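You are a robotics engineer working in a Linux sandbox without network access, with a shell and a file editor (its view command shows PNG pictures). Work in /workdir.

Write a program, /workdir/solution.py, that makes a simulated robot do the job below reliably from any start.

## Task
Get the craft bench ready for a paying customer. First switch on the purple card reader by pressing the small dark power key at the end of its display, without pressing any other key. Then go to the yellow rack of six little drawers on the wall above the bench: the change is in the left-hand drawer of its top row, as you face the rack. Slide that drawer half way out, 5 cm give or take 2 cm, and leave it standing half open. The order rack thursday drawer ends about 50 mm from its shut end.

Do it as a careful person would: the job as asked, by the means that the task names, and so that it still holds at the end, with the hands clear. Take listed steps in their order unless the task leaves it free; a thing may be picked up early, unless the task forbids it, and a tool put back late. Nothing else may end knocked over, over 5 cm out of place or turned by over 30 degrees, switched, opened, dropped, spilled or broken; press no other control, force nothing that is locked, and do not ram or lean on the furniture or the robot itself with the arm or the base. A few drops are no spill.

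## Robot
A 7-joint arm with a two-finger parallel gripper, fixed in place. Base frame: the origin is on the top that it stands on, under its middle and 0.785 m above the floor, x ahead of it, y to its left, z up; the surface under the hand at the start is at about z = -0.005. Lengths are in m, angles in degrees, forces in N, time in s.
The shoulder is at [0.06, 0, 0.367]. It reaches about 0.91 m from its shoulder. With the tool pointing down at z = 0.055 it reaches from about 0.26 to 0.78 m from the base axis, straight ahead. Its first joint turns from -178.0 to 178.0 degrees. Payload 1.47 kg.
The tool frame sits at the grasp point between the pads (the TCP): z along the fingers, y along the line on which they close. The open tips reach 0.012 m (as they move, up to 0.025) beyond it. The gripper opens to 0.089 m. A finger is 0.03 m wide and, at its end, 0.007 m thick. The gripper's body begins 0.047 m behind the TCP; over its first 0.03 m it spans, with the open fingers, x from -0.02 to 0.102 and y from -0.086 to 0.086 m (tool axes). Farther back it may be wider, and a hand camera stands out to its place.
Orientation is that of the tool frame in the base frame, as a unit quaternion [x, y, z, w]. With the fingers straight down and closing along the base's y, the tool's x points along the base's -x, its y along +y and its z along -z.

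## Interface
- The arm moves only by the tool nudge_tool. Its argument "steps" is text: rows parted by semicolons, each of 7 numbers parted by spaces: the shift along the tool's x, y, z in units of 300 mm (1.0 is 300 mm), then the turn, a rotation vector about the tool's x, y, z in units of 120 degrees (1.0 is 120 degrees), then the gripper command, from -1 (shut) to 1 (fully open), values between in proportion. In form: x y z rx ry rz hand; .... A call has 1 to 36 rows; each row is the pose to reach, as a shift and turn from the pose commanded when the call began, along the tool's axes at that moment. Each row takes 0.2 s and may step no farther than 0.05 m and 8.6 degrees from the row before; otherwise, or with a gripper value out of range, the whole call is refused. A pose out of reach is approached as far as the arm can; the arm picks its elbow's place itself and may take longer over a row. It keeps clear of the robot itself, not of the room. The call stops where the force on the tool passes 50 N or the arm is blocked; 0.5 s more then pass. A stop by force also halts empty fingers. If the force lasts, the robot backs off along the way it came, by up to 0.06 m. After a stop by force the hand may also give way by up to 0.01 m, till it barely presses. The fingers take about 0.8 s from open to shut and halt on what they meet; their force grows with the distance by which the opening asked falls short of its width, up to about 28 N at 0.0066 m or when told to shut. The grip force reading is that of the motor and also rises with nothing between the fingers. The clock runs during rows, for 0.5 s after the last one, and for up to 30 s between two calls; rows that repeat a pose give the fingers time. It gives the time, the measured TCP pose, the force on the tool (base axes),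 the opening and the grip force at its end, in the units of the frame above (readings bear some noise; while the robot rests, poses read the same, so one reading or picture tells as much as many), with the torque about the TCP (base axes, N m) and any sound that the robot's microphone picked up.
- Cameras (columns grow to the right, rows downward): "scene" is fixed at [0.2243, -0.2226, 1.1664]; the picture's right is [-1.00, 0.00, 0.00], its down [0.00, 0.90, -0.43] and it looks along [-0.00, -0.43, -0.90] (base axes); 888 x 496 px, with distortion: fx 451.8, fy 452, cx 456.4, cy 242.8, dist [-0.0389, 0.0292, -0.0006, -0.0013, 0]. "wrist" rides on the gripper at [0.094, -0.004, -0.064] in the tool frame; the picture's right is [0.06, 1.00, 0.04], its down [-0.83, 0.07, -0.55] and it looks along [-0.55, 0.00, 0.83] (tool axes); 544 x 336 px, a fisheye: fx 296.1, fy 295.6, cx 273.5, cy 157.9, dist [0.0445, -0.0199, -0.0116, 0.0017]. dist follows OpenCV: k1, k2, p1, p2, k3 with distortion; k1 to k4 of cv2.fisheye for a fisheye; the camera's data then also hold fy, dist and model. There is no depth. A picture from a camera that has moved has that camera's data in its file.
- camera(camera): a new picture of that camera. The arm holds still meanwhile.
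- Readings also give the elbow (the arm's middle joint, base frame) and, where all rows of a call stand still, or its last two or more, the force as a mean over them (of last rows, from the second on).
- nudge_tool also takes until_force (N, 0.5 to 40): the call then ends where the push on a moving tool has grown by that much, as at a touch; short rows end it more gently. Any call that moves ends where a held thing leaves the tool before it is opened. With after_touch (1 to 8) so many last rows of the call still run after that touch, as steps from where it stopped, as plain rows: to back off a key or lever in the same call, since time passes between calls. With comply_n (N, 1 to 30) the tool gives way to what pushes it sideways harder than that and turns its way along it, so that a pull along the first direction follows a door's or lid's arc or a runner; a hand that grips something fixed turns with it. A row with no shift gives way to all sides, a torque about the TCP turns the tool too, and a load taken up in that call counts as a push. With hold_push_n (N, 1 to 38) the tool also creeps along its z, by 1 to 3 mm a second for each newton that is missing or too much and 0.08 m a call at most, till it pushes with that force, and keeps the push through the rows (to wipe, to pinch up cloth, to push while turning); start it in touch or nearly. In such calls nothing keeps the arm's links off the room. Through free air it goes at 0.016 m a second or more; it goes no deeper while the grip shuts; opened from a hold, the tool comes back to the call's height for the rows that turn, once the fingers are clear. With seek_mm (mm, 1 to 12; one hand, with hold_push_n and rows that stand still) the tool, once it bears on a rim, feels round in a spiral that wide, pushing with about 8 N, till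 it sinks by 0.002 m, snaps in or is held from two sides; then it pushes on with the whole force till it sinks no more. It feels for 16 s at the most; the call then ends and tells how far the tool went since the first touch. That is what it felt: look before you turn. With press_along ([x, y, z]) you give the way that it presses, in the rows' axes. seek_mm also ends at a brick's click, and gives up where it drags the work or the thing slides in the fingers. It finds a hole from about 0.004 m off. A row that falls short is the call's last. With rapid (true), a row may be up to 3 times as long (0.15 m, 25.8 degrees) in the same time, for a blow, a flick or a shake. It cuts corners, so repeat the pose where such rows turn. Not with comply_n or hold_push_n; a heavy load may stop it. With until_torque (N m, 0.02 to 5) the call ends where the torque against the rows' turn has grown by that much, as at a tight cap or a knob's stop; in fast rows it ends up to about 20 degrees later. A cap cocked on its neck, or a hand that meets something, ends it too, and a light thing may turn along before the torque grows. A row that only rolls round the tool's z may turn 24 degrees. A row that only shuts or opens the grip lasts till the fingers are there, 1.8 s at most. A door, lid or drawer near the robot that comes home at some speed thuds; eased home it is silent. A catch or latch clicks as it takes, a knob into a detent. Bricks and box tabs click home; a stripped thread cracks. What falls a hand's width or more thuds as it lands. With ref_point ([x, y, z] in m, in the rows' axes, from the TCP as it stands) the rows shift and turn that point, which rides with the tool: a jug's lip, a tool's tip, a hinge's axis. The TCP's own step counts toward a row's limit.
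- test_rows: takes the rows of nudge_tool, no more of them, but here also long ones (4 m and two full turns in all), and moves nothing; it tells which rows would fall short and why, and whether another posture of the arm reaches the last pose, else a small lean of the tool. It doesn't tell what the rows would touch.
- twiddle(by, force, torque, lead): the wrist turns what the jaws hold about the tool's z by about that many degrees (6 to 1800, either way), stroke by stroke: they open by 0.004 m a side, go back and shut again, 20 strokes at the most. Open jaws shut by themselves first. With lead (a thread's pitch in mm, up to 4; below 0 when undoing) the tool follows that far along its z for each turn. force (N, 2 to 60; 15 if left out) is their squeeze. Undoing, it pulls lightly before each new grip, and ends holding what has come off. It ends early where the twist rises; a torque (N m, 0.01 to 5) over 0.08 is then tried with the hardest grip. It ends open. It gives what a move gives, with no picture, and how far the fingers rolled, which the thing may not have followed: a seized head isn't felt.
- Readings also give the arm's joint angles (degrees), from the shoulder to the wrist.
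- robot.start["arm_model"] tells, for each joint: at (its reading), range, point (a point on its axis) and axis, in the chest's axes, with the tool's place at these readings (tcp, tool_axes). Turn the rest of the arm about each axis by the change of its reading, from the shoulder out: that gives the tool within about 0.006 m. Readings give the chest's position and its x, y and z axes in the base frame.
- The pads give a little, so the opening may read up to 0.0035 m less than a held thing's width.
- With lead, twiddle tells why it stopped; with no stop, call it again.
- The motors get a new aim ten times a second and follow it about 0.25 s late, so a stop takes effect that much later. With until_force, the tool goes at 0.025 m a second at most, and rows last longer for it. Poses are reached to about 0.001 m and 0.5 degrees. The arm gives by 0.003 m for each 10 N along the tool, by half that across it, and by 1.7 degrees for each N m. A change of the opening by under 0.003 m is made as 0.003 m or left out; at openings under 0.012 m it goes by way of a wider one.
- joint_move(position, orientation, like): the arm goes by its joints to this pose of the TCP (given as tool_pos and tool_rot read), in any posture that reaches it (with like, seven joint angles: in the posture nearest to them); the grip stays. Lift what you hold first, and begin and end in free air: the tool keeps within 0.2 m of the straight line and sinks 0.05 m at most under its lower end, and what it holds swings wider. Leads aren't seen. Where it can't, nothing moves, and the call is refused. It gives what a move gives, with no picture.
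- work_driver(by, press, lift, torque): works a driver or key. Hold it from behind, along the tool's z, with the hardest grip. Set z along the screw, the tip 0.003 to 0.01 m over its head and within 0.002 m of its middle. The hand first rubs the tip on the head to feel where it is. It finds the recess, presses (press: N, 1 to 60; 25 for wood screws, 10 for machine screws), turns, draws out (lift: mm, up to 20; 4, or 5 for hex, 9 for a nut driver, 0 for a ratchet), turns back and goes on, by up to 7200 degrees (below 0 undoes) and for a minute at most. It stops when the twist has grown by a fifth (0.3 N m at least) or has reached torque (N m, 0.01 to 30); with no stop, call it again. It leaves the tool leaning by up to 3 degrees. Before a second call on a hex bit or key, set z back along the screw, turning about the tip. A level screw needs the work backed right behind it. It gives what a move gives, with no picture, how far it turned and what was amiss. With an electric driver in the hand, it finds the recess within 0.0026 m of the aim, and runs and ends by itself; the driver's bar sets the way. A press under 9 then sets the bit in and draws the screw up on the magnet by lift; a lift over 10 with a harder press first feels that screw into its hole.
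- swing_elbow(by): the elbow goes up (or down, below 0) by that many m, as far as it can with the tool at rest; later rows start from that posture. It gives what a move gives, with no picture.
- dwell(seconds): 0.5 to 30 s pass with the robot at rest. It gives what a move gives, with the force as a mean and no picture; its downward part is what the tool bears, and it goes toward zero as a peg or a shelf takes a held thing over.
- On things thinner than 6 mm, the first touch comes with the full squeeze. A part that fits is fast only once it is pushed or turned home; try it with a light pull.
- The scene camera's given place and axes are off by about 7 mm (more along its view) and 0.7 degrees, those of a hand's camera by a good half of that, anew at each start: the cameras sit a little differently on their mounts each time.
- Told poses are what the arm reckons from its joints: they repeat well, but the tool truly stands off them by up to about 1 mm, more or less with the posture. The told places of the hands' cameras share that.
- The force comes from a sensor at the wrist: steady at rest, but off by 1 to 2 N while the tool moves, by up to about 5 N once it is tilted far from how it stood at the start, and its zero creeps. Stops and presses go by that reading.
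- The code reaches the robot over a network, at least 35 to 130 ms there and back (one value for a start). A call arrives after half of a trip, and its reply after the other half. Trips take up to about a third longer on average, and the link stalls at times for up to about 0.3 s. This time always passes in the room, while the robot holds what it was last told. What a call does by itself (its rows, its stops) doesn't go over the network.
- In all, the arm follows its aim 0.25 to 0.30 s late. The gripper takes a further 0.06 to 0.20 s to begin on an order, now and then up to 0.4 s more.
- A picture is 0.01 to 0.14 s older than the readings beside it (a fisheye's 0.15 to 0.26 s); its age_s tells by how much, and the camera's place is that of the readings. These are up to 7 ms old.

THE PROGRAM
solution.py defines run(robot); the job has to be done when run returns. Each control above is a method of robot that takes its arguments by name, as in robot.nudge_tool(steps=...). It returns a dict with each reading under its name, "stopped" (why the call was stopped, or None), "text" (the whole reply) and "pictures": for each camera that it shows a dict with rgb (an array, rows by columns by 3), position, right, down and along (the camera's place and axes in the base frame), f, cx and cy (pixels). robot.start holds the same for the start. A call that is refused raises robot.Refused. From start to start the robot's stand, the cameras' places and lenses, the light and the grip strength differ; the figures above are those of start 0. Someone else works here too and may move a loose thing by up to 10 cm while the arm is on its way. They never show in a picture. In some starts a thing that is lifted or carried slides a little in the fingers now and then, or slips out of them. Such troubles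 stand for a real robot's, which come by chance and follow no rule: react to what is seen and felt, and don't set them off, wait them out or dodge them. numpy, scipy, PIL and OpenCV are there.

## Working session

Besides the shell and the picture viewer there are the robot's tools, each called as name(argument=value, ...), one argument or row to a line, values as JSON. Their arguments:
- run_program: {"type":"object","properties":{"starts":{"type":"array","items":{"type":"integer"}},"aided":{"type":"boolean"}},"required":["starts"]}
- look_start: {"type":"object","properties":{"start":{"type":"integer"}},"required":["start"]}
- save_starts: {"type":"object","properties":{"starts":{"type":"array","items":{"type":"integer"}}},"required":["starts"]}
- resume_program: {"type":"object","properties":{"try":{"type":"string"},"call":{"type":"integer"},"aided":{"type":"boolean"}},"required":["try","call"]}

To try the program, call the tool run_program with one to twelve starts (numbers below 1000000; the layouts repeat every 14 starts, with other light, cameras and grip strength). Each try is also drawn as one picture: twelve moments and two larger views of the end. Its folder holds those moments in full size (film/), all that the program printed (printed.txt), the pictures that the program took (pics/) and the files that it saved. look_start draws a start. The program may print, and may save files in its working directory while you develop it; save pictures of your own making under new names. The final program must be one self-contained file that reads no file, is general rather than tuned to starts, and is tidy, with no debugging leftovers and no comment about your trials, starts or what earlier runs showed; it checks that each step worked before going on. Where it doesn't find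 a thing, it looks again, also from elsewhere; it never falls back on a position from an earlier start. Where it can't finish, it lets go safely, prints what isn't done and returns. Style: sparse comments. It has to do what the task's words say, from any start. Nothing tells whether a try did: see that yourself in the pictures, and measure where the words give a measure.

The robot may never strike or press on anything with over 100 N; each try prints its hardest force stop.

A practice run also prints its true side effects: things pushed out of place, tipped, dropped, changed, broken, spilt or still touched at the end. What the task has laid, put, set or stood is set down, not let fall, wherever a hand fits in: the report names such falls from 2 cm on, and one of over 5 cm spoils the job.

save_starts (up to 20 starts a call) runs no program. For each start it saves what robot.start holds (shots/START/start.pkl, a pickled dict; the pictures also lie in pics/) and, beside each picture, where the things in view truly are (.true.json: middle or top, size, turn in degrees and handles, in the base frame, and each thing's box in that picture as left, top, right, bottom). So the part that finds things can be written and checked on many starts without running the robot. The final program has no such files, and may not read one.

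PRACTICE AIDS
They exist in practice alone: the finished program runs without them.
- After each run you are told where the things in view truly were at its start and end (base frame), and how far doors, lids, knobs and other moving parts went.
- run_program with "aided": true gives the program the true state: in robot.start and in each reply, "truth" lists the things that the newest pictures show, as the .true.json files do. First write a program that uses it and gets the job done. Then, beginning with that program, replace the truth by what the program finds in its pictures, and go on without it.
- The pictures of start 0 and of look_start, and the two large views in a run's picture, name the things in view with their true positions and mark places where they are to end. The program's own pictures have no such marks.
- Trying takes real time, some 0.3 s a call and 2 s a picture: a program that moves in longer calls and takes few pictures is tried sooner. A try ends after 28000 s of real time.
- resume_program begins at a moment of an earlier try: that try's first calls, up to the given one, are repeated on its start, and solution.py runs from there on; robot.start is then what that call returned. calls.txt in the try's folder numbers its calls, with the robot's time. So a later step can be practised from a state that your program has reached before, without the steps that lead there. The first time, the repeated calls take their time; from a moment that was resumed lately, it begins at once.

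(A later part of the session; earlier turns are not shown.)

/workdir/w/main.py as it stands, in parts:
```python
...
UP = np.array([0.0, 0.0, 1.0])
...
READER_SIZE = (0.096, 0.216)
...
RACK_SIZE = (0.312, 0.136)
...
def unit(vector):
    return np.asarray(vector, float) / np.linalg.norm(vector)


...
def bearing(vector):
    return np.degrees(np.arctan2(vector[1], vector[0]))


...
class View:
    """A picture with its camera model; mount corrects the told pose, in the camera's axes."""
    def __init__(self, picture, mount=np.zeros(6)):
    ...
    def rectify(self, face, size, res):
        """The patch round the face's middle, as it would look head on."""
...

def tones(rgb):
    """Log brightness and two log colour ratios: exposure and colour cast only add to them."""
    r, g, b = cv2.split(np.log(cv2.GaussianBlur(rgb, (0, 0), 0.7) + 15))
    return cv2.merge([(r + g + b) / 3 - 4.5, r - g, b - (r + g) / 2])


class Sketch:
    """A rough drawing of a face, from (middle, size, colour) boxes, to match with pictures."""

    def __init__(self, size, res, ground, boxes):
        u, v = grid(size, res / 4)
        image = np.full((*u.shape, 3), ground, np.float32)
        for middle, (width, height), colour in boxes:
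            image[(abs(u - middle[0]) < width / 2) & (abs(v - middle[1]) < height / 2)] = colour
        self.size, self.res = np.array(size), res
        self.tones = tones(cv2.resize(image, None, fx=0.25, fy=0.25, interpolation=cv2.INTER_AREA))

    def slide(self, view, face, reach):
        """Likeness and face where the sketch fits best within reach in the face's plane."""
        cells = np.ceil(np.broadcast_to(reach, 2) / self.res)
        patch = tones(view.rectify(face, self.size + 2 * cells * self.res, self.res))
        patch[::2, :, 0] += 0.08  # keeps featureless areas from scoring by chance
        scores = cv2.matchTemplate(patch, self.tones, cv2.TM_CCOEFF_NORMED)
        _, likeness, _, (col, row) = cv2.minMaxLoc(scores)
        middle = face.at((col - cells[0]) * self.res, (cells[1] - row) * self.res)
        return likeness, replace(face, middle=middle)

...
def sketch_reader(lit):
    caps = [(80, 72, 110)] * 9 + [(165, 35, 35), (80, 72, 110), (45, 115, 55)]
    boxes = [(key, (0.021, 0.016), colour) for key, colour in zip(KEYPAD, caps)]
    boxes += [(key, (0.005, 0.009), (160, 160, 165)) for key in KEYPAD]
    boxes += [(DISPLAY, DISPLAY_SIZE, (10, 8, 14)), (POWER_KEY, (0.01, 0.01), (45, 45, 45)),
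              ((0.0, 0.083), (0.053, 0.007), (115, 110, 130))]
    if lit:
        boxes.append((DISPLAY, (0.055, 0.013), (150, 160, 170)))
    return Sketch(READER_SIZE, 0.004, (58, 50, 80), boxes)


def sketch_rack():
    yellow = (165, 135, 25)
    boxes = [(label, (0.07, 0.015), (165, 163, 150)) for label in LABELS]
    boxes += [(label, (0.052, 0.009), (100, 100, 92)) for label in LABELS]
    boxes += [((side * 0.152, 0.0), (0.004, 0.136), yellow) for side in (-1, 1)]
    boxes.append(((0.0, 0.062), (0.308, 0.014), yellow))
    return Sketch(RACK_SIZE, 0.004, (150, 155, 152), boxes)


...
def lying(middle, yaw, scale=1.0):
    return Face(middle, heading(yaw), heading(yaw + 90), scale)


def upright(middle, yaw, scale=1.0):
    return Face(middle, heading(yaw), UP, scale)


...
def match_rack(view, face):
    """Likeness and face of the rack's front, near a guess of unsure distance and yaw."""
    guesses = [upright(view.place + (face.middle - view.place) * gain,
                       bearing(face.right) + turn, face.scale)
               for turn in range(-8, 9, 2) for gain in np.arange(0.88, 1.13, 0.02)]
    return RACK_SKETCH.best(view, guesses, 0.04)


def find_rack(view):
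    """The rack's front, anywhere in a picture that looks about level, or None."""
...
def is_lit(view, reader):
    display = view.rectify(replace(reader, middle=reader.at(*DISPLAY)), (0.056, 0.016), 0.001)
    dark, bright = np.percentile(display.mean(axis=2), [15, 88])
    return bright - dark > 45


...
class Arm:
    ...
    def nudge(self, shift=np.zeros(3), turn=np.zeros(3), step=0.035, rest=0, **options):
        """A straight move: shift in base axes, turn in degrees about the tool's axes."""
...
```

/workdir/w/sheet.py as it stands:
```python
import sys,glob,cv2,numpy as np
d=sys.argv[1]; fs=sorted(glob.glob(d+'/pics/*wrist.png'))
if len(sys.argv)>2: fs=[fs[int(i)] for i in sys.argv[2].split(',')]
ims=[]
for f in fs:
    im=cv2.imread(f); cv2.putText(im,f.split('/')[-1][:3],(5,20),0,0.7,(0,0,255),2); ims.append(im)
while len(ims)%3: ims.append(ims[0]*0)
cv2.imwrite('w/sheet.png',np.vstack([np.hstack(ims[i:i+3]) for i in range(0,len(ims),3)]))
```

run_program(
  starts=[4,13],
)

```text
start 4: the program ran to its end; ended at 111 s after 57 calls; force stops 0; side effects: none; picture: runs/006_start4/film.png
truly, at the start (base frame, m): card reader power key middle [0.389, -0.422, 0.015], slid to -0.0 (shut 0.0, open 0.002); order rack thursday drawer middle [0.574, -0.689, 0.442], slid to 0.0 (shut 0.0, open 0.101)
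truly, at the end (base frame, m): order rack thursday drawer middle [0.539, -0.655, 0.442], slid to 0.0484 (shut 0.0, open 0.101); coin middle [0.541, -0.632, 0.431], turned -44.0 degrees; coin middle [0.538, -0.679, 0.431], turned -44.0 degrees; order rack monday drawer middle [0.574, -0.689, 0.38], slid to 0.0 (shut 0.0, open 0.101); order rack friday drawer middle [0.505, -0.761, 0.442], slid to 0.0 (shut 0.0, open 0.101); order rack tuesday drawer middle [0.505, -0.761, 0.38], slid to 0.0 (shut 0.0, open 0.101); order rack saturday drawer middle [0.436, -0.833, 0.442], slid to 0.0 (shut 0.0, open 0.101); order rack wednesday drawer middle [0.436, -0.833, 0.38], slid to 0.0 (shut 0.0, open 0.101); gift box lid middle [0.211, -0.517, 0.097], turned 116.0 degrees; nail art rack cotton drawer middle [0.864, -0.385, 0.484], slid to 0.0 (shut 0.0, open 0.101)
truly, parts that move: card reader power key slides from 0 (shut) to 2 (open) mm: -0 at the start, -0 to 1 on the way, -0 at the end; order rack thursday drawer slides from 0 (shut) to 101 (open) mm: 0 at the start, 0 to 48.4 on the way, 48.4 at the end; card reader cancel key slides from 0 (shut) to 2 (open) mm: -0 at the start, -0 to -0 on the way, -0 at the end; card reader seven key slides from 0 (shut) to 2 (open) mm: -0 at the start, -0 to -0 on the way, -0 at the end; card reader zero key slides from 0 (shut) to 2 (open) mm: -0 at the start, -0 to -0 on the way, -0 at the end; card reader eight key slides from 0 (shut) to 2 (open) mm: -0 at the start, -0 to -0 on the way, -0 at the end; card reader four key slides from 0 (shut) to 2 (open) mm: -0 at the start, -0 to -0 on the way, -0 at the end; card reader five key slides from 0 (shut) to 2 (open) mm: -0 at the start, -0 to -0 on the way, -0 at the end
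 [-63, 28, 12, 113, -8, 40, -102] None None []
find_reader mid [ 0.3998 -0.3823  0.0203] yaw -124.00 s 0.970 [0.31, 0.33, 0.68, 0.81] [0.6s]
sight_reader mid [ 0.3998 -0.3827  0.0203] yaw -124.17 s 0.986 key [ 0.389  -0.421   0.0203] [0.7s]
is_lit True [0.0s]
   t 73.3 [0.3597, -0.3359, 0.3005] F [0.0, 0.1, -0.2] w 0.0 q [-50, -2, 2, 124, 0, 58, 0] None None []
   t 76.7 [0.3923, -0.3742, 0.55] F [1.5, -0.6, -0.3] w 0.0 q [-48, -18, 1, 154, 2, -45, -1] None None []
find_rack mid [ 0.4744 -0.7351  0.4215] yaw -134.80 s 1.000 [0.93, 0.92, 0.93] [4.0s]
   t 83.4 [0.3115, -0.6021, 0.4623] F [1.0, -0.7, -0.1] w 0.0 q [-65, 28, -23, 112, -45, -65, 36] None None []
   t 85.2 [0.3683, -0.5442, 0.4623] F [1.1, -0.4, -0.2] w 0.0 q [-55, 20, -21, 125, -34, -63, 25] None None []
   t 86.9 [0.4305, -0.4807, 0.4632] F [1.2, -0.6, -0.3] w 0.0 q [-44, 14, -17, 134, -18, -60, 13] None None []
triangulate ok 5 seen [5 5 5] [0.1s]
rough_opening -0.008 [0.0s]
triangulate ok 6 seen [6 6 6] [0.1s]
survey_drawer mid [ 0.4687 -0.7243  0.4275] yaw -134.68 s 0.996 label [ 0.5399 -0.6516  0.4586] out 0.0005 n [-0.711   0.7032  0.    ] [0.92, 0.92, 0.91] [1.3s]
   t 90.5 [0.4954, -0.6074, 0.4371] F [1.1, -0.5, -0.1] w 0.0552 q [-51, 39, -14, 98, -22, -52, 24] None None []
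   t 94.7 [0.5202, -0.6319, 0.4388] F [1.1, -0.7, 0.0] w 0.0552 q [-53, 45, -12, 88, -24, -47, 26] None None []
   t 96.7 [0.517, -0.6337, 0.4384] F [-1.9, -0.9, -0.2] w 0.0319 q [-53, 45, -12, 88, -24, -47, 26] None None []
   t 101.0 [0.4821, -0.5998, 0.4383] F [0.0, -5.3, -0.2] w 0.0319 q [-52, 37, -14, 102, -23, -54, 24] None None []
   t 103.4 [0.4819, -0.5998, 0.4383] F [1.3, -0.5, -0.1] w 0.0544 q [-52, 37, -14, 102, -24, -54, 24] None None []
   t 105.1 [0.4411, -0.5554, 0.4386] F [1.3, -0.6, 0.0] w 0.0544 q [-51, 28, -16, 117, -24, -60, 21] None None []
   t 107.1 [0.3047, -0.5914, 0.4675] F [1.3, -0.5, -0.2] w 0.0544 q [-66, 26, -22, 115, -46, -66, 35] None None []
   t 109.0 [0.3616, -0.5341, 0.4687] F [1.3, -0.5, -0.2] w 0.0544 q [-57, 18, -19, 128, -35, -63, 25] None None []
   t 110.7 [0.4244, -0.4703, 0.4686] F [1.1, -0.7, 0.0] w 0.0544 q [-46, 12, -15, 137, -18, -60, 13] None None []
triangulate ok 4 seen [5 4 4] [0.1s]
rough_opening 0.052 [0.0s]
triangulate ok 5 seen [5 5 5] [0.0s]
survey_drawer mid [ 0.4668 -0.726   0.4284] yaw -136.89 s 0.953 label [ 0.5072 -0.6227  0.4562] out 0.0478 n [-0.6834  0.73    0.    ] [0.89, 0.88, 0.9] [1.2s]
Done: the card reader is on and the drawer stands 48 mm out.

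start 13: the program ran to its end; ended at 105 s after 60 calls; force stops 0; side effects: none; picture: runs/006_start13/film.png
truly, at the start (base frame, m): card reader power key middle [0.428, -0.451, 0.016], slid to -0.0 (shut 0.0, open 0.002); order rack thursday drawer middle [0.65, -0.726, 0.443], slid to 0.0 (shut 0.0, open 0.101)
truly, at the end (base frame, m): order rack thursday drawer middle [0.615, -0.693, 0.443], slid to 0.0482 (shut 0.0, open 0.101); coin middle [0.616, -0.67, 0.431], turned -43.0 degrees; coin middle [0.613, -0.717, 0.431], turned -43.0 degrees; order rack monday drawer middle [0.65, -0.726, 0.381], slid to 0.0 (shut 0.0, open 0.101); order rack friday drawer middle [0.581, -0.799, 0.443], slid to 0.0 (shut 0.0, open 0.101); order rack tuesday drawer middle [0.581, -0.799, 0.381], slid to 0.0 (shut 0.0, open 0.101); order rack saturday drawer middle [0.513, -0.872, 0.443], slid to 0.0 (shut 0.0, open 0.101); order rack wednesday drawer middle [0.513, -0.872, 0.381], slid to 0.0 (shut 0.0, open 0.101); gift box lid middle [0.346, -0.58, 0.098], turned 109.0 degrees
truly, parts that move: card reader power key slides from 0 (shut) to 2 (open) mm: -0 at the start, -0 to 0.3 on the way, -0 at the end; order rack thursday drawer slides from 0 (shut) to 101 (open) mm: 0 at the start, 0 to 48.2 on the way, 48.2 at the end; card reader ok key slides from 0 (shut) to 2 (open) mm: -0 at the start, -0 to -0 on the way, -0 at the end; card reader zero key slides from 0 (shut) to 2 (open) mm: -0 at the start, -0 to -0 on the way, -0 at the end; card reader nine key slides from 0 (shut) to 2 (open) mm: -0 at the start, -0 to -0 on the way, -0 at the end; card reader eight key slides from 0 (shut) to 2 (open) mm: -0 at the start, -0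 to -0 on the way, -0 at the end; card reader cancel key slides from 0 (shut) to 2 (open) mm: -0 at the start, -0 to -0 on the way, -0 at the end; card reader six key slides from 0 (shut) to 2 (open) mm: -0 at the start, -0 to -0 on the way, -0 at the end
]
   t 63.4 [0.4236, -0.679, 0.4229] F [0.1, 0.4, 0.2] w 0.0 q [-64, 48, -15, 84, -37, -53, 37] None None []
   t 65.1 [0.4801, -0.6226, 0.4235] F [0.1, 0.1, 0.2] w 0.0 q [-54, 42, -15, 96, -26, -54, 27] None None []
   t 66.8 [0.5407, -0.5578, 0.4225] F [0.1, 0.3, 0.3] w 0.0 q [-42, 38, -15, 104, -12, -53, 16] None None []
triangulate ok 2 seen [2 5 2] [0.1s]
survey_drawer None [1.1s]
   t 71.4 [0.2173, -0.4743, 0.6198] F [0.0, 0.3, 0.2] w 0.0 q [-48, -27, -14, 146, 22, -33, -25] None None []
find_rack mid [ 0.5568 -0.7685  0.4221] yaw -133.35 s 1.000 [0.94, 0.93, 0.93] [4.1s]
   t 78.4 [0.3901, -0.6382, 0.4625] F [-0.1, 0.1, 0.1] w 0.0 q [-49, 42, -39, 95, -38, -63, 50] None None []
   t 80.2 [0.4453, -0.5812, 0.4638] F [0.1, 0.4, 0.1] w 0.0 q [-36, 36, -41, 108, -29, -61, 40] None None []
   t 81.9 [0.5068, -0.515, 0.463] F [0.0, 0.2, 0.2] w 0.0 q [-22, 30, -41, 117, -17, -57, 29] None None []
triangulate ok 5 seen [5 5 5] [0.1s]
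rough_opening -0.008 [0.0s]
triangulate ok 6 seen [6 6 6] [0.0s]
survey_drawer mid [ 0.5421 -0.7634  0.4266] yaw -132.50 s 0.970 label [ 0.6109 -0.6884  0.4589] out -0.0000 n [-0.7372  0.6756  0.    ] [0.9, 0.88, 0.89] [1.2s]
   t 85.3 [0.5649, -0.6462, 0.438] F [0.1, 0.2, 0.1] w 0.054 q [-44, 56, -30, 71, -25, -44, 45] None None []
   t 89.5 [0.5896, -0.6689, 0.4387] F [-0.1, 0.2, 0.2] w 0.054 q [-49, 64, -26, 53, -30, -36, 49] None None []
   t 91.7 [0.5895, -0.6694, 0.4384] F [0.4, -0.2, 0.2] w 0.0321 q [-49, 64, -26, 53, -30, -36, 49] None None []
   t 96.0 [0.5543, -0.6362, 0.4387] F [3.0, -1.4, 0.3] w 0.0321 q [-42, 53, -31, 77, -24, -47, 43] None None []
   t 98.0 [0.5531, -0.6354, 0.4387] F [0.2, 0.2, 0.2] w 0.0545 q [-42, 53, -31, 78, -24, -47, 43] None None []
   t 99.8 [0.5086, -0.5946, 0.4388] F [0.1, 0.3, 0.2] w 0.0545 q [-37, 43, -34, 97, -23, -56, 38] None None []
   t 101.8 [0.3715, -0.6392, 0.4664] F [0.0, 0.4, 0.2] w 0.0545 q [-53, 41, -37, 95, -41, -64, 50] None None []
   t 103.5 [0.4263, -0.5795, 0.4665] F [0.1, 0.2, 0.4] w 0.0545 q [-40, 33, -37, 109, -33, -62, 39] None None []
   t 105.2 [0.4867, -0.5129, 0.4666] F [0.0, 0.2, 0.2] w 0.0545 q [-27, 26, -36, 120, -20, -58, 27] None None []
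triangulate ok 4 seen [4 5 4] [0.1s]
rough_opening 0.048 [0.0s]
triangulate ok 5 seen [5 5 5] [0.0s]
survey_drawer mid [ 0.5431 -0.7689  0.4263] yaw -135.84 s 0.942 label [ 0.5818 -0.665   0.4545] out 0.0476 n [-0.6967  0.7174  0.    ] [0.85, 0.85, 0.89] [1.3s]
Done: the card reader is on and the drawer stands 48 mm out.
```

```bash
cd /workdir; head -48 runs/006_start13/printed.txt | cut -c1-190; grep -n "survey_reader" runs/006_start4/printed.txt; python3 w/sheet.py runs/006_start13 5,6,7,8,9,10,12,13,14,15,16,18
```

```text
   t 0.0 [0.2559, -0.2969, 0.5808] F [0.0, 0.0, 0.0] w 0.0888 q [-61, -16, 4, 91, 1, 105, 122] None None []
find_reader mid [ 0.4569 -0.4382  0.02  ] yaw -152.00 s 1.000 [0.92, 0.92, 0.36, 0.36] [5.1s]
   t 9.8 [0.3424, -0.3118, 0.3306] F [0.0, 0.0, 0.0] w 0.0 q [-40, -9, -7, 126, -1, 63, 1] None None []
   t 12.0 [0.4474, -0.4202, 0.2196] F [-0.1, 0.0, 0.1] w 0.0 q [-43, 26, -5, 101, 3, 53, -1] None None []
find_reader mid [ 0.4548 -0.4257  0.02  ] yaw -152.00 s 1.000 [0.85, 0.85, 0.37, 0.38] [0.5s]
sight_reader mid [ 0.4554 -0.4253  0.02  ] yaw -152.57 s 1.009 key [ 0.4271 -0.4546  0.02  ] [0.6s]
   t 14.5 [0.3825, -0.3382, 0.1602] F [0.1, 0.1, 0.0] w 0.0 q [-39, 10, -7, 148, 0, 1, 2] None None []
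find_reader mid [ 0.4589 -0.4233  0.02  ] yaw -150.00 s 1.000 [0.89, 0.89, 0.34, 0.36] [0.5s]
sight_reader mid [ 0.4559 -0.4245  0.02  ] yaw -152.40 s 1.016 key [ 0.4275 -0.454   0.02  ] [0.5s]
   t 17.3 [0.4465, -0.407, 0.1509] F [-0.1, 0.0, 0.0] w 0.0 q [-51, 30, 5, 107, -3, 43, -34] None None []
find_reader mid [ 0.4595 -0.4226  0.02  ] yaw -152.00 s 1.000 [0.89, 0.89, 0.35, 0.36] [0.6s]
sight_reader mid [ 0.457  -0.4246  0.02  ] yaw -152.43 s 1.013 key [ 0.4286 -0.4541  0.02  ] [0.7s]
   t 20.2 [0.4481, -0.4062, 0.1494] F [0.0, 0.0, 0.1] w 0.0 q [-57, 31, 11, 106, -8, 43, -69] None None []
find_reader mid [ 0.4606 -0.4227  0.02  ] yaw -152.00 s 1.000 [0.91, 0.91, 0.36, 0.38] [0.7s]
sight_reader mid [ 0.4582 -0.4235  0.02  ] yaw -152.40 s 1.012 key [ 0.4298 -0.4529  0.02  ] [0.7s]
triangulate ok 13 seen [13 13 13 13] [0.1s]
survey_reader mid [ 0.456  -0.4225  0.0193] yaw -152.93 s 1.009 key [ 0.4275 -0.4516  0.0193] mount [ 0.0005 -0.0004  0.0023 -0.0038 -0.0115  0.0062] [2.6s]
   t 22.6 [0.4273, -0.4515, 0.1389] F [0.0, -0.1, 0.0] w 0.0 q [-60, 36, 10, 100, -8, 45, -73] None None []
find_reader mid [ 0.4596 -0.4206  0.0193] yaw -152.00 s 1.000 [0.89, 0.89, 0.35, 0.36] [0.5s]
sight_reader mid [ 0.4566 -0.4222  0.0193] yaw -152.94 s 1.013 key [ 0.4279 -0.4514  0.0193] [0.5s]
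is_lit False [0.0s]
   t 25.0 [0.4305, -0.4516, 0.0703] F [0.0, 0.0, 0.2] w 0.0 q [-59, 44, 10, 99, -11, 38, -71] None None []
find_reader mid [ 0.4601 -0.4203  0.0193] yaw -152.00 s 1.000 [0.85, 0.85, 0.32, 0.33] [0.5s]
sight_reader mid [ 0.4562 -0.4226  0.0193] yaw -153.14 s 1.019 key [ 0.4273 -0.4519  0.0193] [0.5s]
   t 27.6 [0.4305, -0.4514, 0.0495] F [-0.1, 0.0, 0.0] w 0.0 q [-59, 47, 9, 99, -12, 36, -70] None None []
   t 32.5 [0.4305, -0.4525, 0.0425] F [-0.4, 0.1, 2.3] w 0.0 q [-59, 48, 9, 98, -12, 35, -70] stopped in row 22: the force on the tool changed by as much as was asked; the commanded pose now
   t 34.0 [0.4298, -0.4516, 0.0714] F [0.0, 0.1, 0.1] w 0.0 q [-59, 44, 10, 100, -11, 38, -71] None None []
   t 35.4 [0.4279, -0.4514, 0.1398] F [0.0, 0.0, 0.1] w 0.0 q [-60, 36, 11, 100, -9, 45, -72] None None []
find_reader mid [ 0.4597 -0.4207  0.0193] yaw -152.00 s 1.000 [0.37, 0.37, 0.77, 0.77] [0.7s]
sight_reader mid [ 0.4568 -0.4221  0.0193] yaw -152.92 s 1.012 key [ 0.4282 -0.4513  0.0193] [0.7s]
is_lit True [0.0s]
   t 39.2 [0.369, -0.3282, 0.3] F [0.0, 0.0, 0.1] w 0.0 q [-51, -2, 4, 124, 0, 58, 0] None None []
   t 42.8 [0.4031, -0.3648, 0.5501] F [0.0, 0.2, 0.1] w 0.0 q [-40, -19, -5, 153, 2, -45, -3] None None []
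find_rack mid [ 0.5879 -0.8119  0.4021] yaw -134.23 s 1.000 [0.91, 0.9, 0.9] [4.1s]
   t 50.0 [0.4233, -0.6794, 0.4425] F [0.0, 0.3, 0.2] w 0.0 q [-63, 47, -17, 82, -39, -52, 40] None None []
   t 51.7 [0.4795, -0.6216, 0.4434] F [-0.1, 0.3, 0.1] w 0.0 q [-52, 40, -18, 96, -27, -52, 29] None None []
   t 53.4 [0.5418, -0.5584, 0.4429] F [0.0, 0.3, 0.1] w 0.0 q [-40, 36, -18, 103, -14, -51, 19] None None []
triangulate ok 2 seen [2 3 2] [0.1s]
survey_drawer None [1.2s]
   t 56.6 [0.4234, -0.6791, 0.473] F [0.1, 0.3, 0.1] w 0.0 q [-65, 44, -15, 81, -43, -49, 44] None None []
   t 58.3 [0.479, -0.6227, 0.4726] F [0.0, 0.2, 0.2] w 0.0 q [-54, 37, -16, 95, -30, -49, 31] None None []
   t 60.0 [0.542, -0.5586, 0.4733] F [0.0, 0.1, 0.1] w 0.0 q [-41, 33, -17, 103, -15, -47, 19] None None []
triangulate ok 2 seen [2 3 2] [0.1s]
survey_drawer None [1.1s]
   t 63.4 [0.4236, -0.679, 0.4229] F [0.1, 0.4, 0.2] w 0.0 q [-64, 48, -15, 84, -37, -53, 37] None None []
   t 65.1 [0.4801, -0.6226, 0.4235] F [0.1, 0.1, 0.2] w 0.0 q [-54, 42, -15, 96, -26, -54, 27] None None []
   t 66.8 [0.5407, -0.5578, 0.4225] F [0.1, 0.3, 0.3] w 0.0 q [-42, 38, -15, 104, -12, -53, 16] None None []
triangulate ok 2 seen [2 5 2] [0.1s]
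17:survey_reader mid [ 0.3997 -0.3824  0.0203] yaw -123.96 s 0.991 key [ 0.389  -0.421   0.0203] mount [-0.0019  0.0004 -0.0075 -0.0006  0.0003 -0.0005] [2.6s]
```

View /workdir/w/sheet.png

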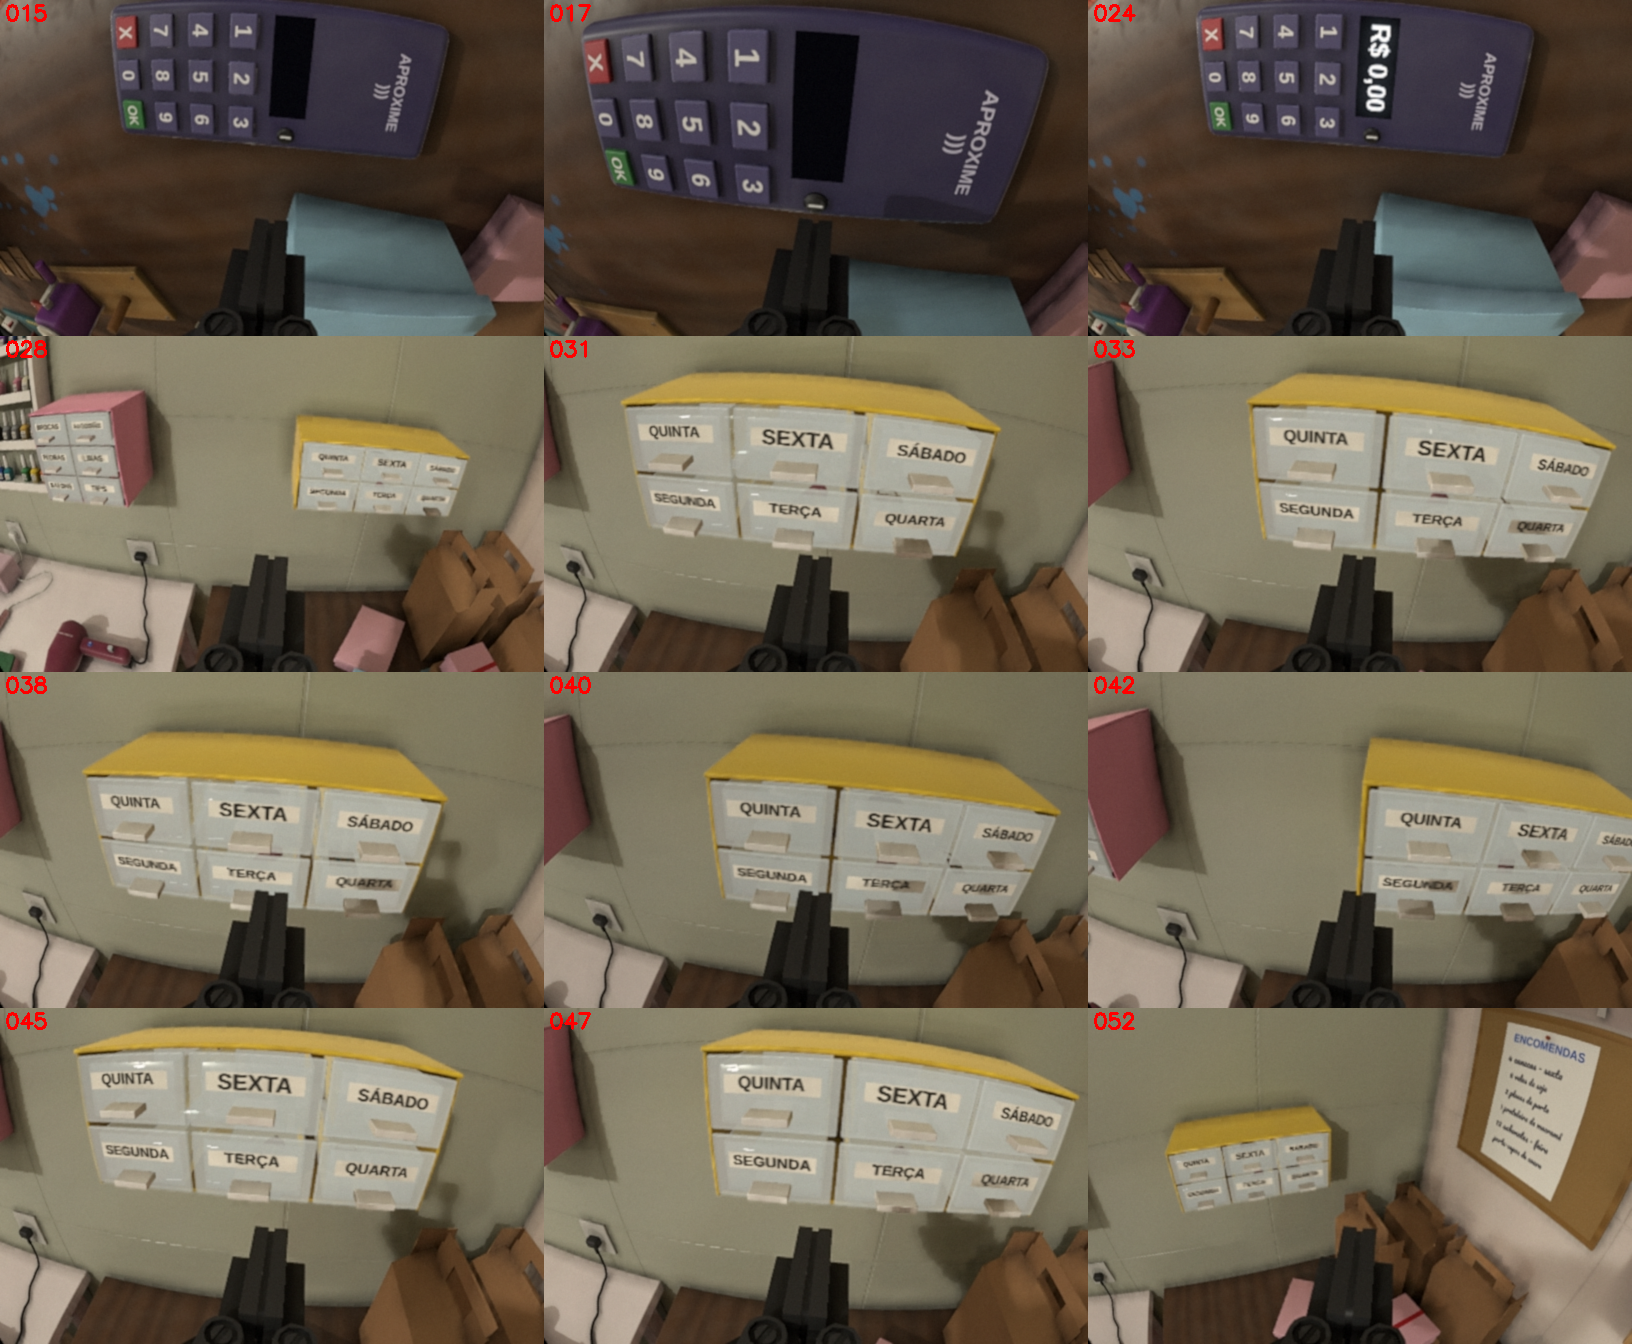

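```bash
cd /workdir; grep -h "stopped in row" runs/006_start*/printed.txt | cut -c80-500; python3 - <<'E'
import re
s=open('w/main.py').read()

s=s.replace('''def tones(rgb):
    """Log brightness and two log colour ratios: exposure and colour cast only add to them."""
    r, g, b = cv2.split(np.log(cv2.GaussianBlur(rgb, (0, 0), 0.7) + 15))
    return cv2.merge([(r + g + b) / 3 - 4.5, r - g, b - (r + g) / 2])
''','''def tones(rgb):
    """Log brightness and two log colour ratios: exposure and colour cast only add to them."""
    r, g, b = cv2.split(np.log(cv2.GaussianBlur(rgb, (0, 0), 0.7) + 15))
    return cv2.merge([(r + g + b) / 3 - 4.5, r - g, b - (r + g) / 2])


def lines_and_yellow(rgb):
    """Level dark lines, as lettering looks from afar, and yellowness."""
    bright, _, blue = cv2.split(tones(rgb))
    lines = cv2.morphologyEx(bright, cv2.MORPH_BLACKHAT, np.ones((7, 1)))
    yellow = np.clip(-2.5 * blue - 1, 0, 1)
    return cv2.merge([np.minimum(lines, 0.35) * (1 - yellow), 0.2 * yellow])
''')
s=s.replace('def __init__(self, size, res, ground, boxes):','def __init__(self, size, ground, boxes, features, res=0.004):')
s=s.replace('''        self.size, self.res = np.array(size), res
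        self.tones = tones(cv2.resize(image, None, fx=0.25, fy=0.25, interpolation=cv2.INTER_AREA))''','''        image = cv2.resize(image, None, fx=0.25, fy=0.25, interpolation=cv2.INTER_AREA)
        self.size, self.res, self.features = np.array(size), res, features
        self.pattern = features(image)''')
s=s.replace('patch = tones(view.rectify(face, self.size','patch = self.features(view.rectify(face, self.size')
s=s.replace('patch, self.tones,','patch, self.pattern,')
s=s.replace('Sketch(READER_SIZE, 0.004, (58, 50, 80), boxes)','Sketch(READER_SIZE, (58, 50, 80), boxes, tones)')
s=s.replace('Sketch(RACK_SIZE, 0.004, (150, 155, 152), boxes)','Sketch(RACK_SIZE, (150, 155, 152), boxes, lines_and_yellow)')
s=s.replace('np.arange(0.88, 1.13, 0.02)]','np.arange(0.84, 1.19, 0.02)]')
open('w/main.py','w').write(s)
E
cat > w/common.py <<'E'
import sys; sys.path.insert(0,'w')
import main as S, numpy as np, json, glob, cv2, re, time
np.set_printoptions(precision=1,suppress=True,linewidth=200)
def truth(s):
    t=[t for t in json.load(open(f'shots/{s%14}/pics/000_scene.true.json'))['things'] if 'thursday' in t['name']][0]
    return np.array(t['handles'][0]),S.unit(t['axis'])
def load(run):
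    m=re.findall(r'mount \[(.*?)\]',open(run+'/printed.txt').read())
    mount=np.array(m[-1].split(),float) if m else np.zeros(6)
    V=[]
    for f in sorted(glob.glob(run+'/pics/*wrist.png')):
        p=json.load(open(f[:-3]+'json')); p['rgb']=cv2.imread(f)[:,:,::-1].copy()
        v=S.View(p,mount); v.name=f.split('/')[-1][:3]; V.append(v)
    return V
def level(V): return [v for v in V if v.axes[2,2]>-0.7]
E
cat > w/t3.py <<'E'
from common import *
log=[]
ob=S.Sketch.best
def best(self,*a):
    r=ob(self,*a); log.append(round(r[0],2)); return r
S.Sketch.best=best
for run in sys.argv[1:]:
    h,n=truth(int(run.split('start')[1])); r=np.cross(S.UP,n)
    c=h+0.1*r-0.016*n-0.01*S.UP
    for v in level(load(run)):
        d=(v.place-c)@n
        if d<0.2: continue
        if d>0.33: f=S.find_rack(v); l=max(log[-3:])
        else: l,f=S.match_rack(v,S.upright(c-0.015*n,S.bearing(r)+3))
        print(run,v.name,f'{d:.2f} like {l:.2f}',f and (np.array([r,n,S.UP])@(f.middle-c)*1000,round(S.bearing(f.right)-S.bearing(r),1)))
E
python3 w/t3.py runs/006_start13 runs/006_start4 runs/002_start4
```

```text
 -12, 35, -70] stopped in row 22: the force on the tool changed by as much as was asked; the commanded pose now lies on the row's line, as far along as the tool got click []
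 -12, 28, -100] stopped in row 21: the force on the tool changed by as much as was asked; the commanded pose now lies on the row's line, as far along as the tool got None []
, -12, 28, -100] stopped in row 8: the force on the tool changed by as much as was asked; the commanded pose now lies on the row's line, as far along as the tool got click []
, -12, 29, -99] stopped in row 21: the force on the tool changed by as much as was asked; the commanded pose now lies on the row's line, as far along as the tool got None []
, -12, 29, -99] stopped in row 8: the force on the tool changed by as much as was asked; the commanded pose now lies on the row's line, as far along as the tool got click []
, -12, 28, -100] stopped in row 23: the force on the tool changed by as much as was asked; the commanded pose now lies on the row's line, as far along as the tool got None []
 -12, 28, -100] stopped in row 8: the force on the tool changed by as much as was asked; the commanded pose now lies on the row's line, as far along as the tool got click []
runs/006_start13 028 0.44 like 0.79 (array([-2.7,  2.1, -2.2]), np.float64(-0.8))
runs/006_start13 031 0.21 like 0.67 (array([-1.3,  7.4, -1.5]), np.float64(-1.0))
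runs/006_start13 033 0.21 like 0.70 (array([-0.3,  3. , -3.5]), np.float64(-1.0))
runs/006_start13 035 0.21 like 0.68 (array([ 1.8,  6.9, -1.5]), np.float64(1.0))
runs/006_start13 038 0.21 like 0.72 (array([-1.8,  2.9, -1.1]), np.float64(-1.0))
runs/006_start13 040 0.21 like 0.72 (array([-0.2,  2.9, -1.2]), np.float64(-1.0))
runs/006_start13 042 0.21 like 0.72 (array([1.7, 6.8, 1.6]), np.float64(1.0))
runs/006_start13 045 0.21 like 0.66 (array([-2.4, -1.6, -2.8]), np.float64(-1.0))
runs/006_start13 047 0.21 like 0.69 (array([ 0.9, -1.5, -2.8]), np.float64(-1.0))
runs/006_start13 049 0.21 like 0.67 (array([ 4.6,  2.5, -1.1]), np.float64(1.0))
runs/006_start13 052 0.50 like 0.76 (array([-5.1,  0.3, -0.5]), np.float64(0.0))
runs/006_start13 055 0.26 like 0.73 (array([-2.7,  1.5, -0.5]), np.float64(-1.0))
runs/006_start13 057 0.26 like 0.72 (array([ 0.5,  1.7, -0.4]), np.float64(-1.0))
runs/006_start13 059 0.26 like 0.72 (array([ 3. ,  1.8, -0.4]), np.float64(-1.0))
runs/006_start13 070 0.27 like 0.63 (array([-2.6, -3.6, -2.8]), np.float64(-3.0))
runs/006_start13 073 0.28 like 0.62 (array([ 2.2, -3.3, -2.8]), np.float64(-1.0))
runs/006_start13 075 0.28 like 0.64 (array([ 5.3, -8.7, -5.4]), np.float64(-3.0))
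runs/006_start4 050 0.37 like 0.76 (array([ 3. , -2.3, -1.9]), np.float64(-1.0))
runs/006_start4 053 0.27 like 0.69 (array([-3.2,  2.1, -0.3]), np.float64(1.0))
runs/006_start4 055 0.27 like 0.71 (array([-0.2,  2.1, -0.4]), np.float64(-1.0))
runs/006_start4 057 0.27 like 0.74 (array([-1.5,  2.1, -0.3]), np.float64(-1.0))
runs/006_start4 068 0.28 like 0.63 (array([  0., -15.,  -4.]), np.float64(-5.0))
runs/006_start4 071 0.28 like 0.64 (array([  4. , -14.7,  -4. ]), np.float64(-5.0))
runs/006_start4 073 0.28 like 0.65 (array([2.4, 2.5, 0.1]), np.float64(1.0))
runs/002_start4 018 0.28 like 0.69 (array([ 1.9, -9. , -6. ]), np.float64(-1.0))
runs/002_start4 020 0.28 like 0.77 (array([ 1.9, -9. , -5. ]), np.float64(-1.0))
runs/002_start4 022 0.20 like 0.74 (array([ 3.9, -6.2, -4. ]), np.float64(-1.0))
```

```bash
cd /workdir; sed -n 17,62p runs/006_start4/printed.txt | cut -c1-150; python3 w/sheet.py runs/006_start4 5,6,7,8,9,10,11,12,13
```

```text
survey_reader mid [ 0.3997 -0.3824  0.0203] yaw -123.96 s 0.991 key [ 0.389  -0.421   0.0203] mount [-0.0019  0.0004 -0.0075 -0.0006  0.0003 -0.0005] 
   t 23.0 [0.3885, -0.4209, 0.1402] F [0.1, 0.1, 0.0] w 0.0 q [-62, 28, 10, 113, -7, 39, -103] None None []
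find_reader mid [ 0.3995 -0.3822  0.0203] yaw -124.00 s 0.970 [0.83, 0.91, 0.3, 0.37] [0.7s]
sight_reader mid [ 0.3996 -0.3824  0.0203] yaw -124.09 s 0.986 key [ 0.3889 -0.4208  0.0203] [0.7s]
is_lit False [0.0s]
   t 25.7 [0.3915, -0.419, 0.0712] F [0.0, -0.2, -0.1] w 0.0 q [-62, 37, 10, 113, -11, 31, -100] None None []
find_reader mid [ 0.4016 -0.379   0.0203] yaw -122.00 s 0.970 [0.8, 0.89, 0.29, 0.35] [0.5s]
sight_reader mid [ 0.4    -0.3821  0.0203] yaw -123.85 s 0.983 key [ 0.3895 -0.4204  0.0203] [0.5s]
   t 28.3 [0.3916, -0.4195, 0.0511] F [-0.1, -0.1, 0.0] w 0.0 q [-61, 40, 9, 112, -12, 29, -100] None None []
   t 33.3 [0.3921, -0.4194, 0.043] F [-0.2, 0.7, 2.2] w 0.0 q [-61, 41, 9, 112, -12, 28, -100] stopped in row 21: the force on the tool changed by as 
   t 35.4 [0.3919, -0.4193, 0.0423] F [-0.6, 0.6, 3.1] w 0.0 q [-61, 41, 9, 112, -12, 28, -100] stopped in row 8: the force on the tool changed by as 
   t 36.7 [0.3914, -0.4195, 0.0713] F [0.0, -0.1, 0.2] w 0.0 q [-62, 37, 10, 113, -11, 31, -100] None None []
   t 38.1 [0.3899, -0.4198, 0.14] F [0.1, 0.0, 0.0] w 0.0 q [-63, 28, 12, 113, -8, 39, -102] None None []
find_reader mid [ 0.3998 -0.3819  0.0203] yaw -124.00 s 0.970 [0.83, 0.92, 0.31, 0.36] [0.7s]
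sight_reader mid [ 0.3997 -0.3828  0.0203] yaw -124.22 s 0.985 key [ 0.3889 -0.4211  0.0203] [0.7s]
is_lit False [0.0s]
   t 40.7 [0.3903, -0.4206, 0.0708] F [0.2, 0.1, -0.1] w 0.0 q [-61, 37, 9, 112, -11, 32, -100] None None []
find_reader mid [ 0.4017 -0.3794  0.0203] yaw -122.00 s 0.970 [0.8, 0.89, 0.29, 0.34] [0.7s]
sight_reader mid [ 0.4001 -0.3827  0.0203] yaw -123.92 s 0.984 key [ 0.3895 -0.421   0.0203] [0.7s]
   t 43.6 [0.3905, -0.4206, 0.0513] F [0.2, 0.0, -0.3] w 0.0 q [-60, 40, 9, 112, -12, 30, -99] None None []
   t 48.4 [0.3904, -0.4206, 0.0429] F [-0.4, 0.6, 2.2] w 0.0 q [-60, 41, 8, 111, -12, 29, -99] stopped in row 21: the force on the tool changed by as 
   t 50.7 [0.3905, -0.4206, 0.0423] F [-0.4, 0.8, 2.7] w 0.0 q [-60, 41, 8, 111, -12, 29, -99] stopped in row 8: the force on the tool changed by as m
   t 52.1 [0.3903, -0.4205, 0.0713] F [0.2, -0.1, 0.0] w 0.0 q [-61, 37, 9, 112, -11, 32, -100] None None []
   t 53.6 [0.3897, -0.4208, 0.14] F [-0.1, -0.1, -0.1] w 0.0 q [-63, 28, 12, 113, -8, 40, -102] None None []
find_reader mid [ 0.3999 -0.3825  0.0203] yaw -124.00 s 0.970 [0.83, 0.92, 0.31, 0.37] [0.6s]
sight_reader mid [ 0.3998 -0.3828  0.0203] yaw -124.18 s 0.987 key [ 0.389  -0.4212  0.0203] [0.6s]
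is_lit False [0.0s]
   t 56.1 [0.3904, -0.4202, 0.0702] F [0.1, -0.1, -0.2] w 0.0 q [-61, 37, 10, 112, -11, 31, -100] None None []
find_reader mid [ 0.4018 -0.3794  0.0203] yaw -122.00 s 0.970 [0.8, 0.89, 0.3, 0.36] [0.5s]
sight_reader mid [ 0.4    -0.3826  0.0203] yaw -123.93 s 0.983 key [ 0.3894 -0.4208  0.0203] [0.6s]
   t 58.8 [0.3908, -0.42, 0.052] F [0.1, -0.1, -0.2] w 0.0 q [-61, 40, 9, 112, -11, 29, -100] None None []
   t 63.9 [0.3908, -0.4199, 0.0431] F [-0.4, 0.5, 2.3] w 0.0 q [-61, 41, 9, 112, -12, 28, -100] stopped in row 23: the force on the tool changed by as
   t 66.0 [0.391, -0.4199, 0.0423] F [-0.4, 0.6, 3.0] w 0.0 q [-60, 41, 8, 111, -12, 28, -100] stopped in row 8: the force on the tool changed by as m
   t 67.3 [0.3902, -0.4202, 0.0712] F [0.1, 0.0, 0.0] w 0.0 q [-61, 37, 10, 113, -11, 31, -100] None None []
   t 68.7 [0.3902, -0.4206, 0.14] F [0.0, 0.0, -0.2] w 0.0 q [-63, 28, 12, 113, -8, 40, -102] None None []
find_reader mid [ 0.3998 -0.3823  0.0203] yaw -124.00 s 0.970 [0.31, 0.33, 0.68, 0.81] [0.6s]
sight_reader mid [ 0.3998 -0.3827  0.0203] yaw -124.17 s 0.986 key [ 0.389  -0.421   0.0203] [0.7s]
is_lit True [0.0s]
   t 73.3 [0.3597, -0.3359, 0.3005] F [0.0, 0.1, -0.2] w 0.0 q [-50, -2, 2, 124, 0, 58, 0] None None []
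   t 76.7 [0.3923, -0.3742, 0.55] F [1.5, -0.6, -0.3] w 0.0 q [-48, -18, 1, 154, 2, -45, -1] None None []
find_rack mid [ 0.4744 -0.7351  0.4215] yaw -134.80 s 1.000 [0.93, 0.92, 0.93] [4.0s]
   t 83.4 [0.3115, -0.6021, 0.4623] F [1.0, -0.7, -0.1] w 0.0 q [-65, 28, -23, 112, -45, -65, 36] None None []
   t 85.2 [0.3683, -0.5442, 0.4623] F [1.1, -0.4, -0.2] w 0.0 q [-55, 20, -21, 125, -34, -63, 25] None None []
   t 86.9 [0.4305, -0.4807, 0.4632] F [1.2, -0.6, -0.3] w 0.0 q [-44, 14, -17, 134, -18, -60, 13] None None []
triangulate ok 5 seen [5 5 5] [0.1s]
rough_opening -0.008 [0.0s]
```

View /workdir/w/sheet.png

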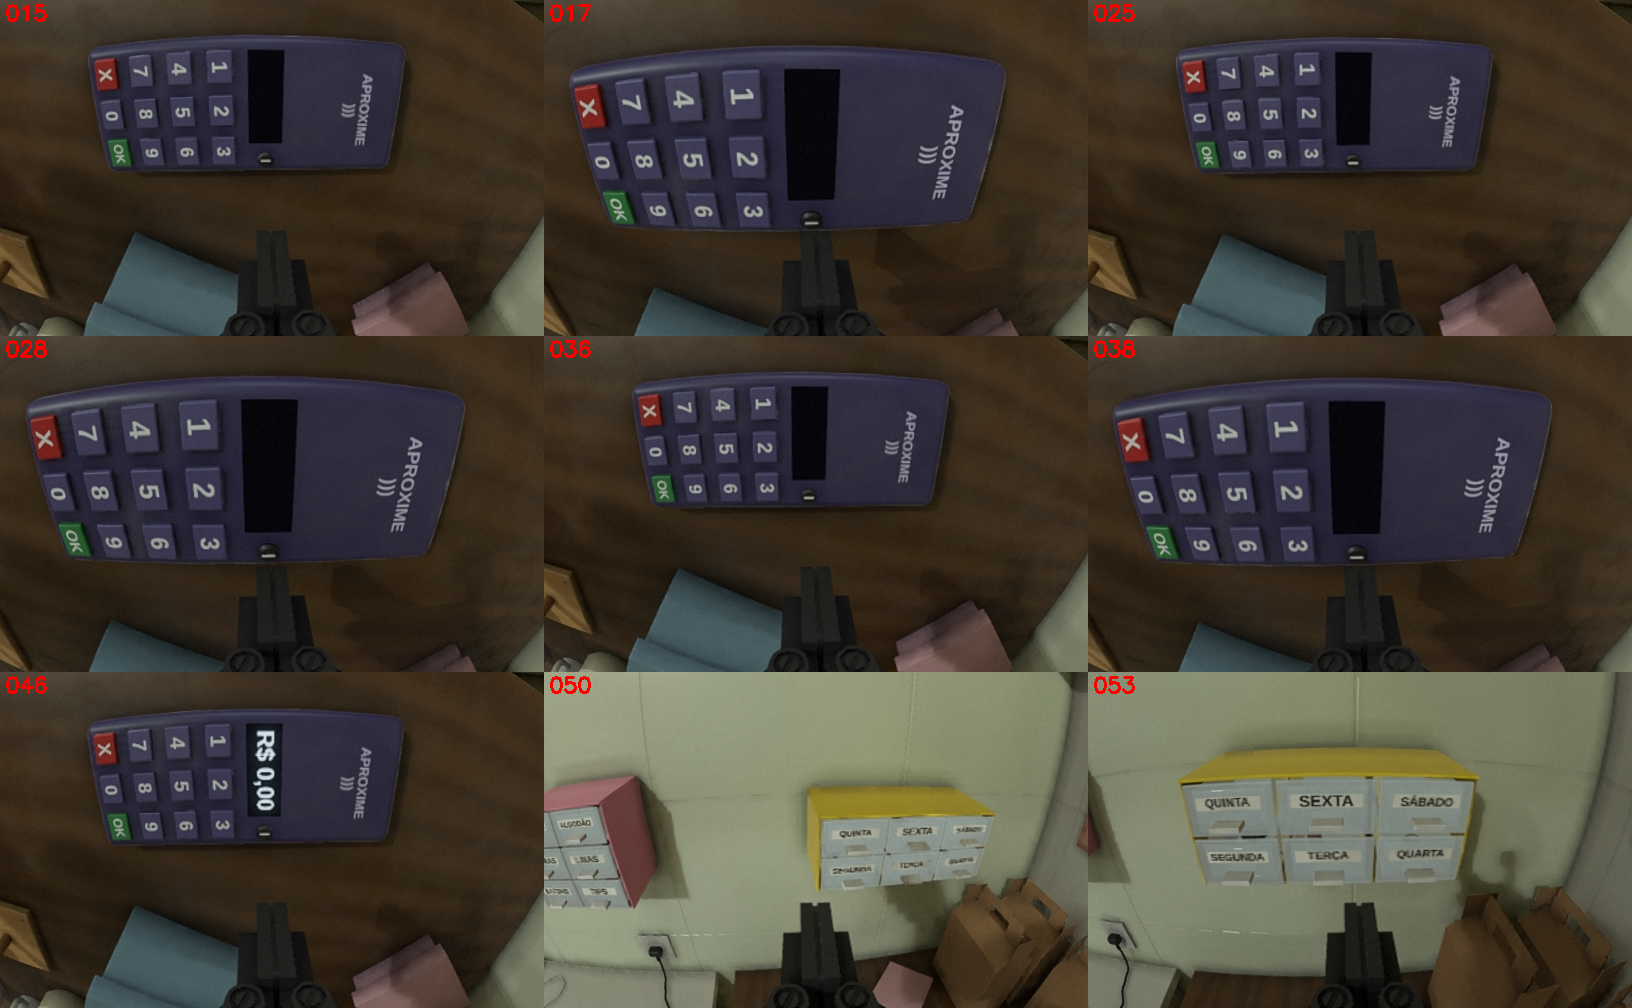

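```bash
cd /workdir; cut -c1-110 runs/006_start4/calls.txt | sed -n 10,20p; cat w/main.py w/dbg.py > solution.py; cat >> solution.py <<'E'

def run(robot):
    arm = Arm(robot); arm.opening = 0.0
    arm.mount = np.array([-0.0019, 0.0004, -0.0075, -0.0006, 0.0003, -0.0005])
    reader = lying(np.array([0.3997, -0.3824, 0.0203]), -124.0, 0.99)
    def lit(tag):
        r = robot.camera(camera='wrist')
        print(tag, [t['now'] for t in r['truth'] if 'power' in t['name']], end=' ')
        is_lit(View(r['pictures']['wrist'], arm.mount), reader)
    arm.nudge((0.0513 - arm.place[2]) * UP, step=0.003, until_force=3)
    for k in range(2):
        for i in range(2):
            arm.nudge(-(arm.place[2] - 0.0343) * UP, step=0.0005, until_force=3); lit('push3')
        arm.nudge((0.0513 - arm.place[2]) * UP); lit('up')
    for f in (5, 7, 7, 7, 7, 14):
        arm.nudge(-(arm.place[2] - 0.0343) * UP, step=0.0005, until_force=f); lit(f'push{f}')
        arm.nudge((0.0513 - arm.place[2]) * UP); lit('up')
E
```

```text
10 20.8 s camera
11 23.0 s nudge_tool
12 23.1 s camera
13 25.7 s nudge_tool
14 25.8 s camera
15 28.3 s nudge_tool
16 33.3 s nudge_tool
17 35.4 s nudge_tool
18 36.7 s nudge_tool
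19 38.1 s nudge_tool
20 38.2 s camera
```

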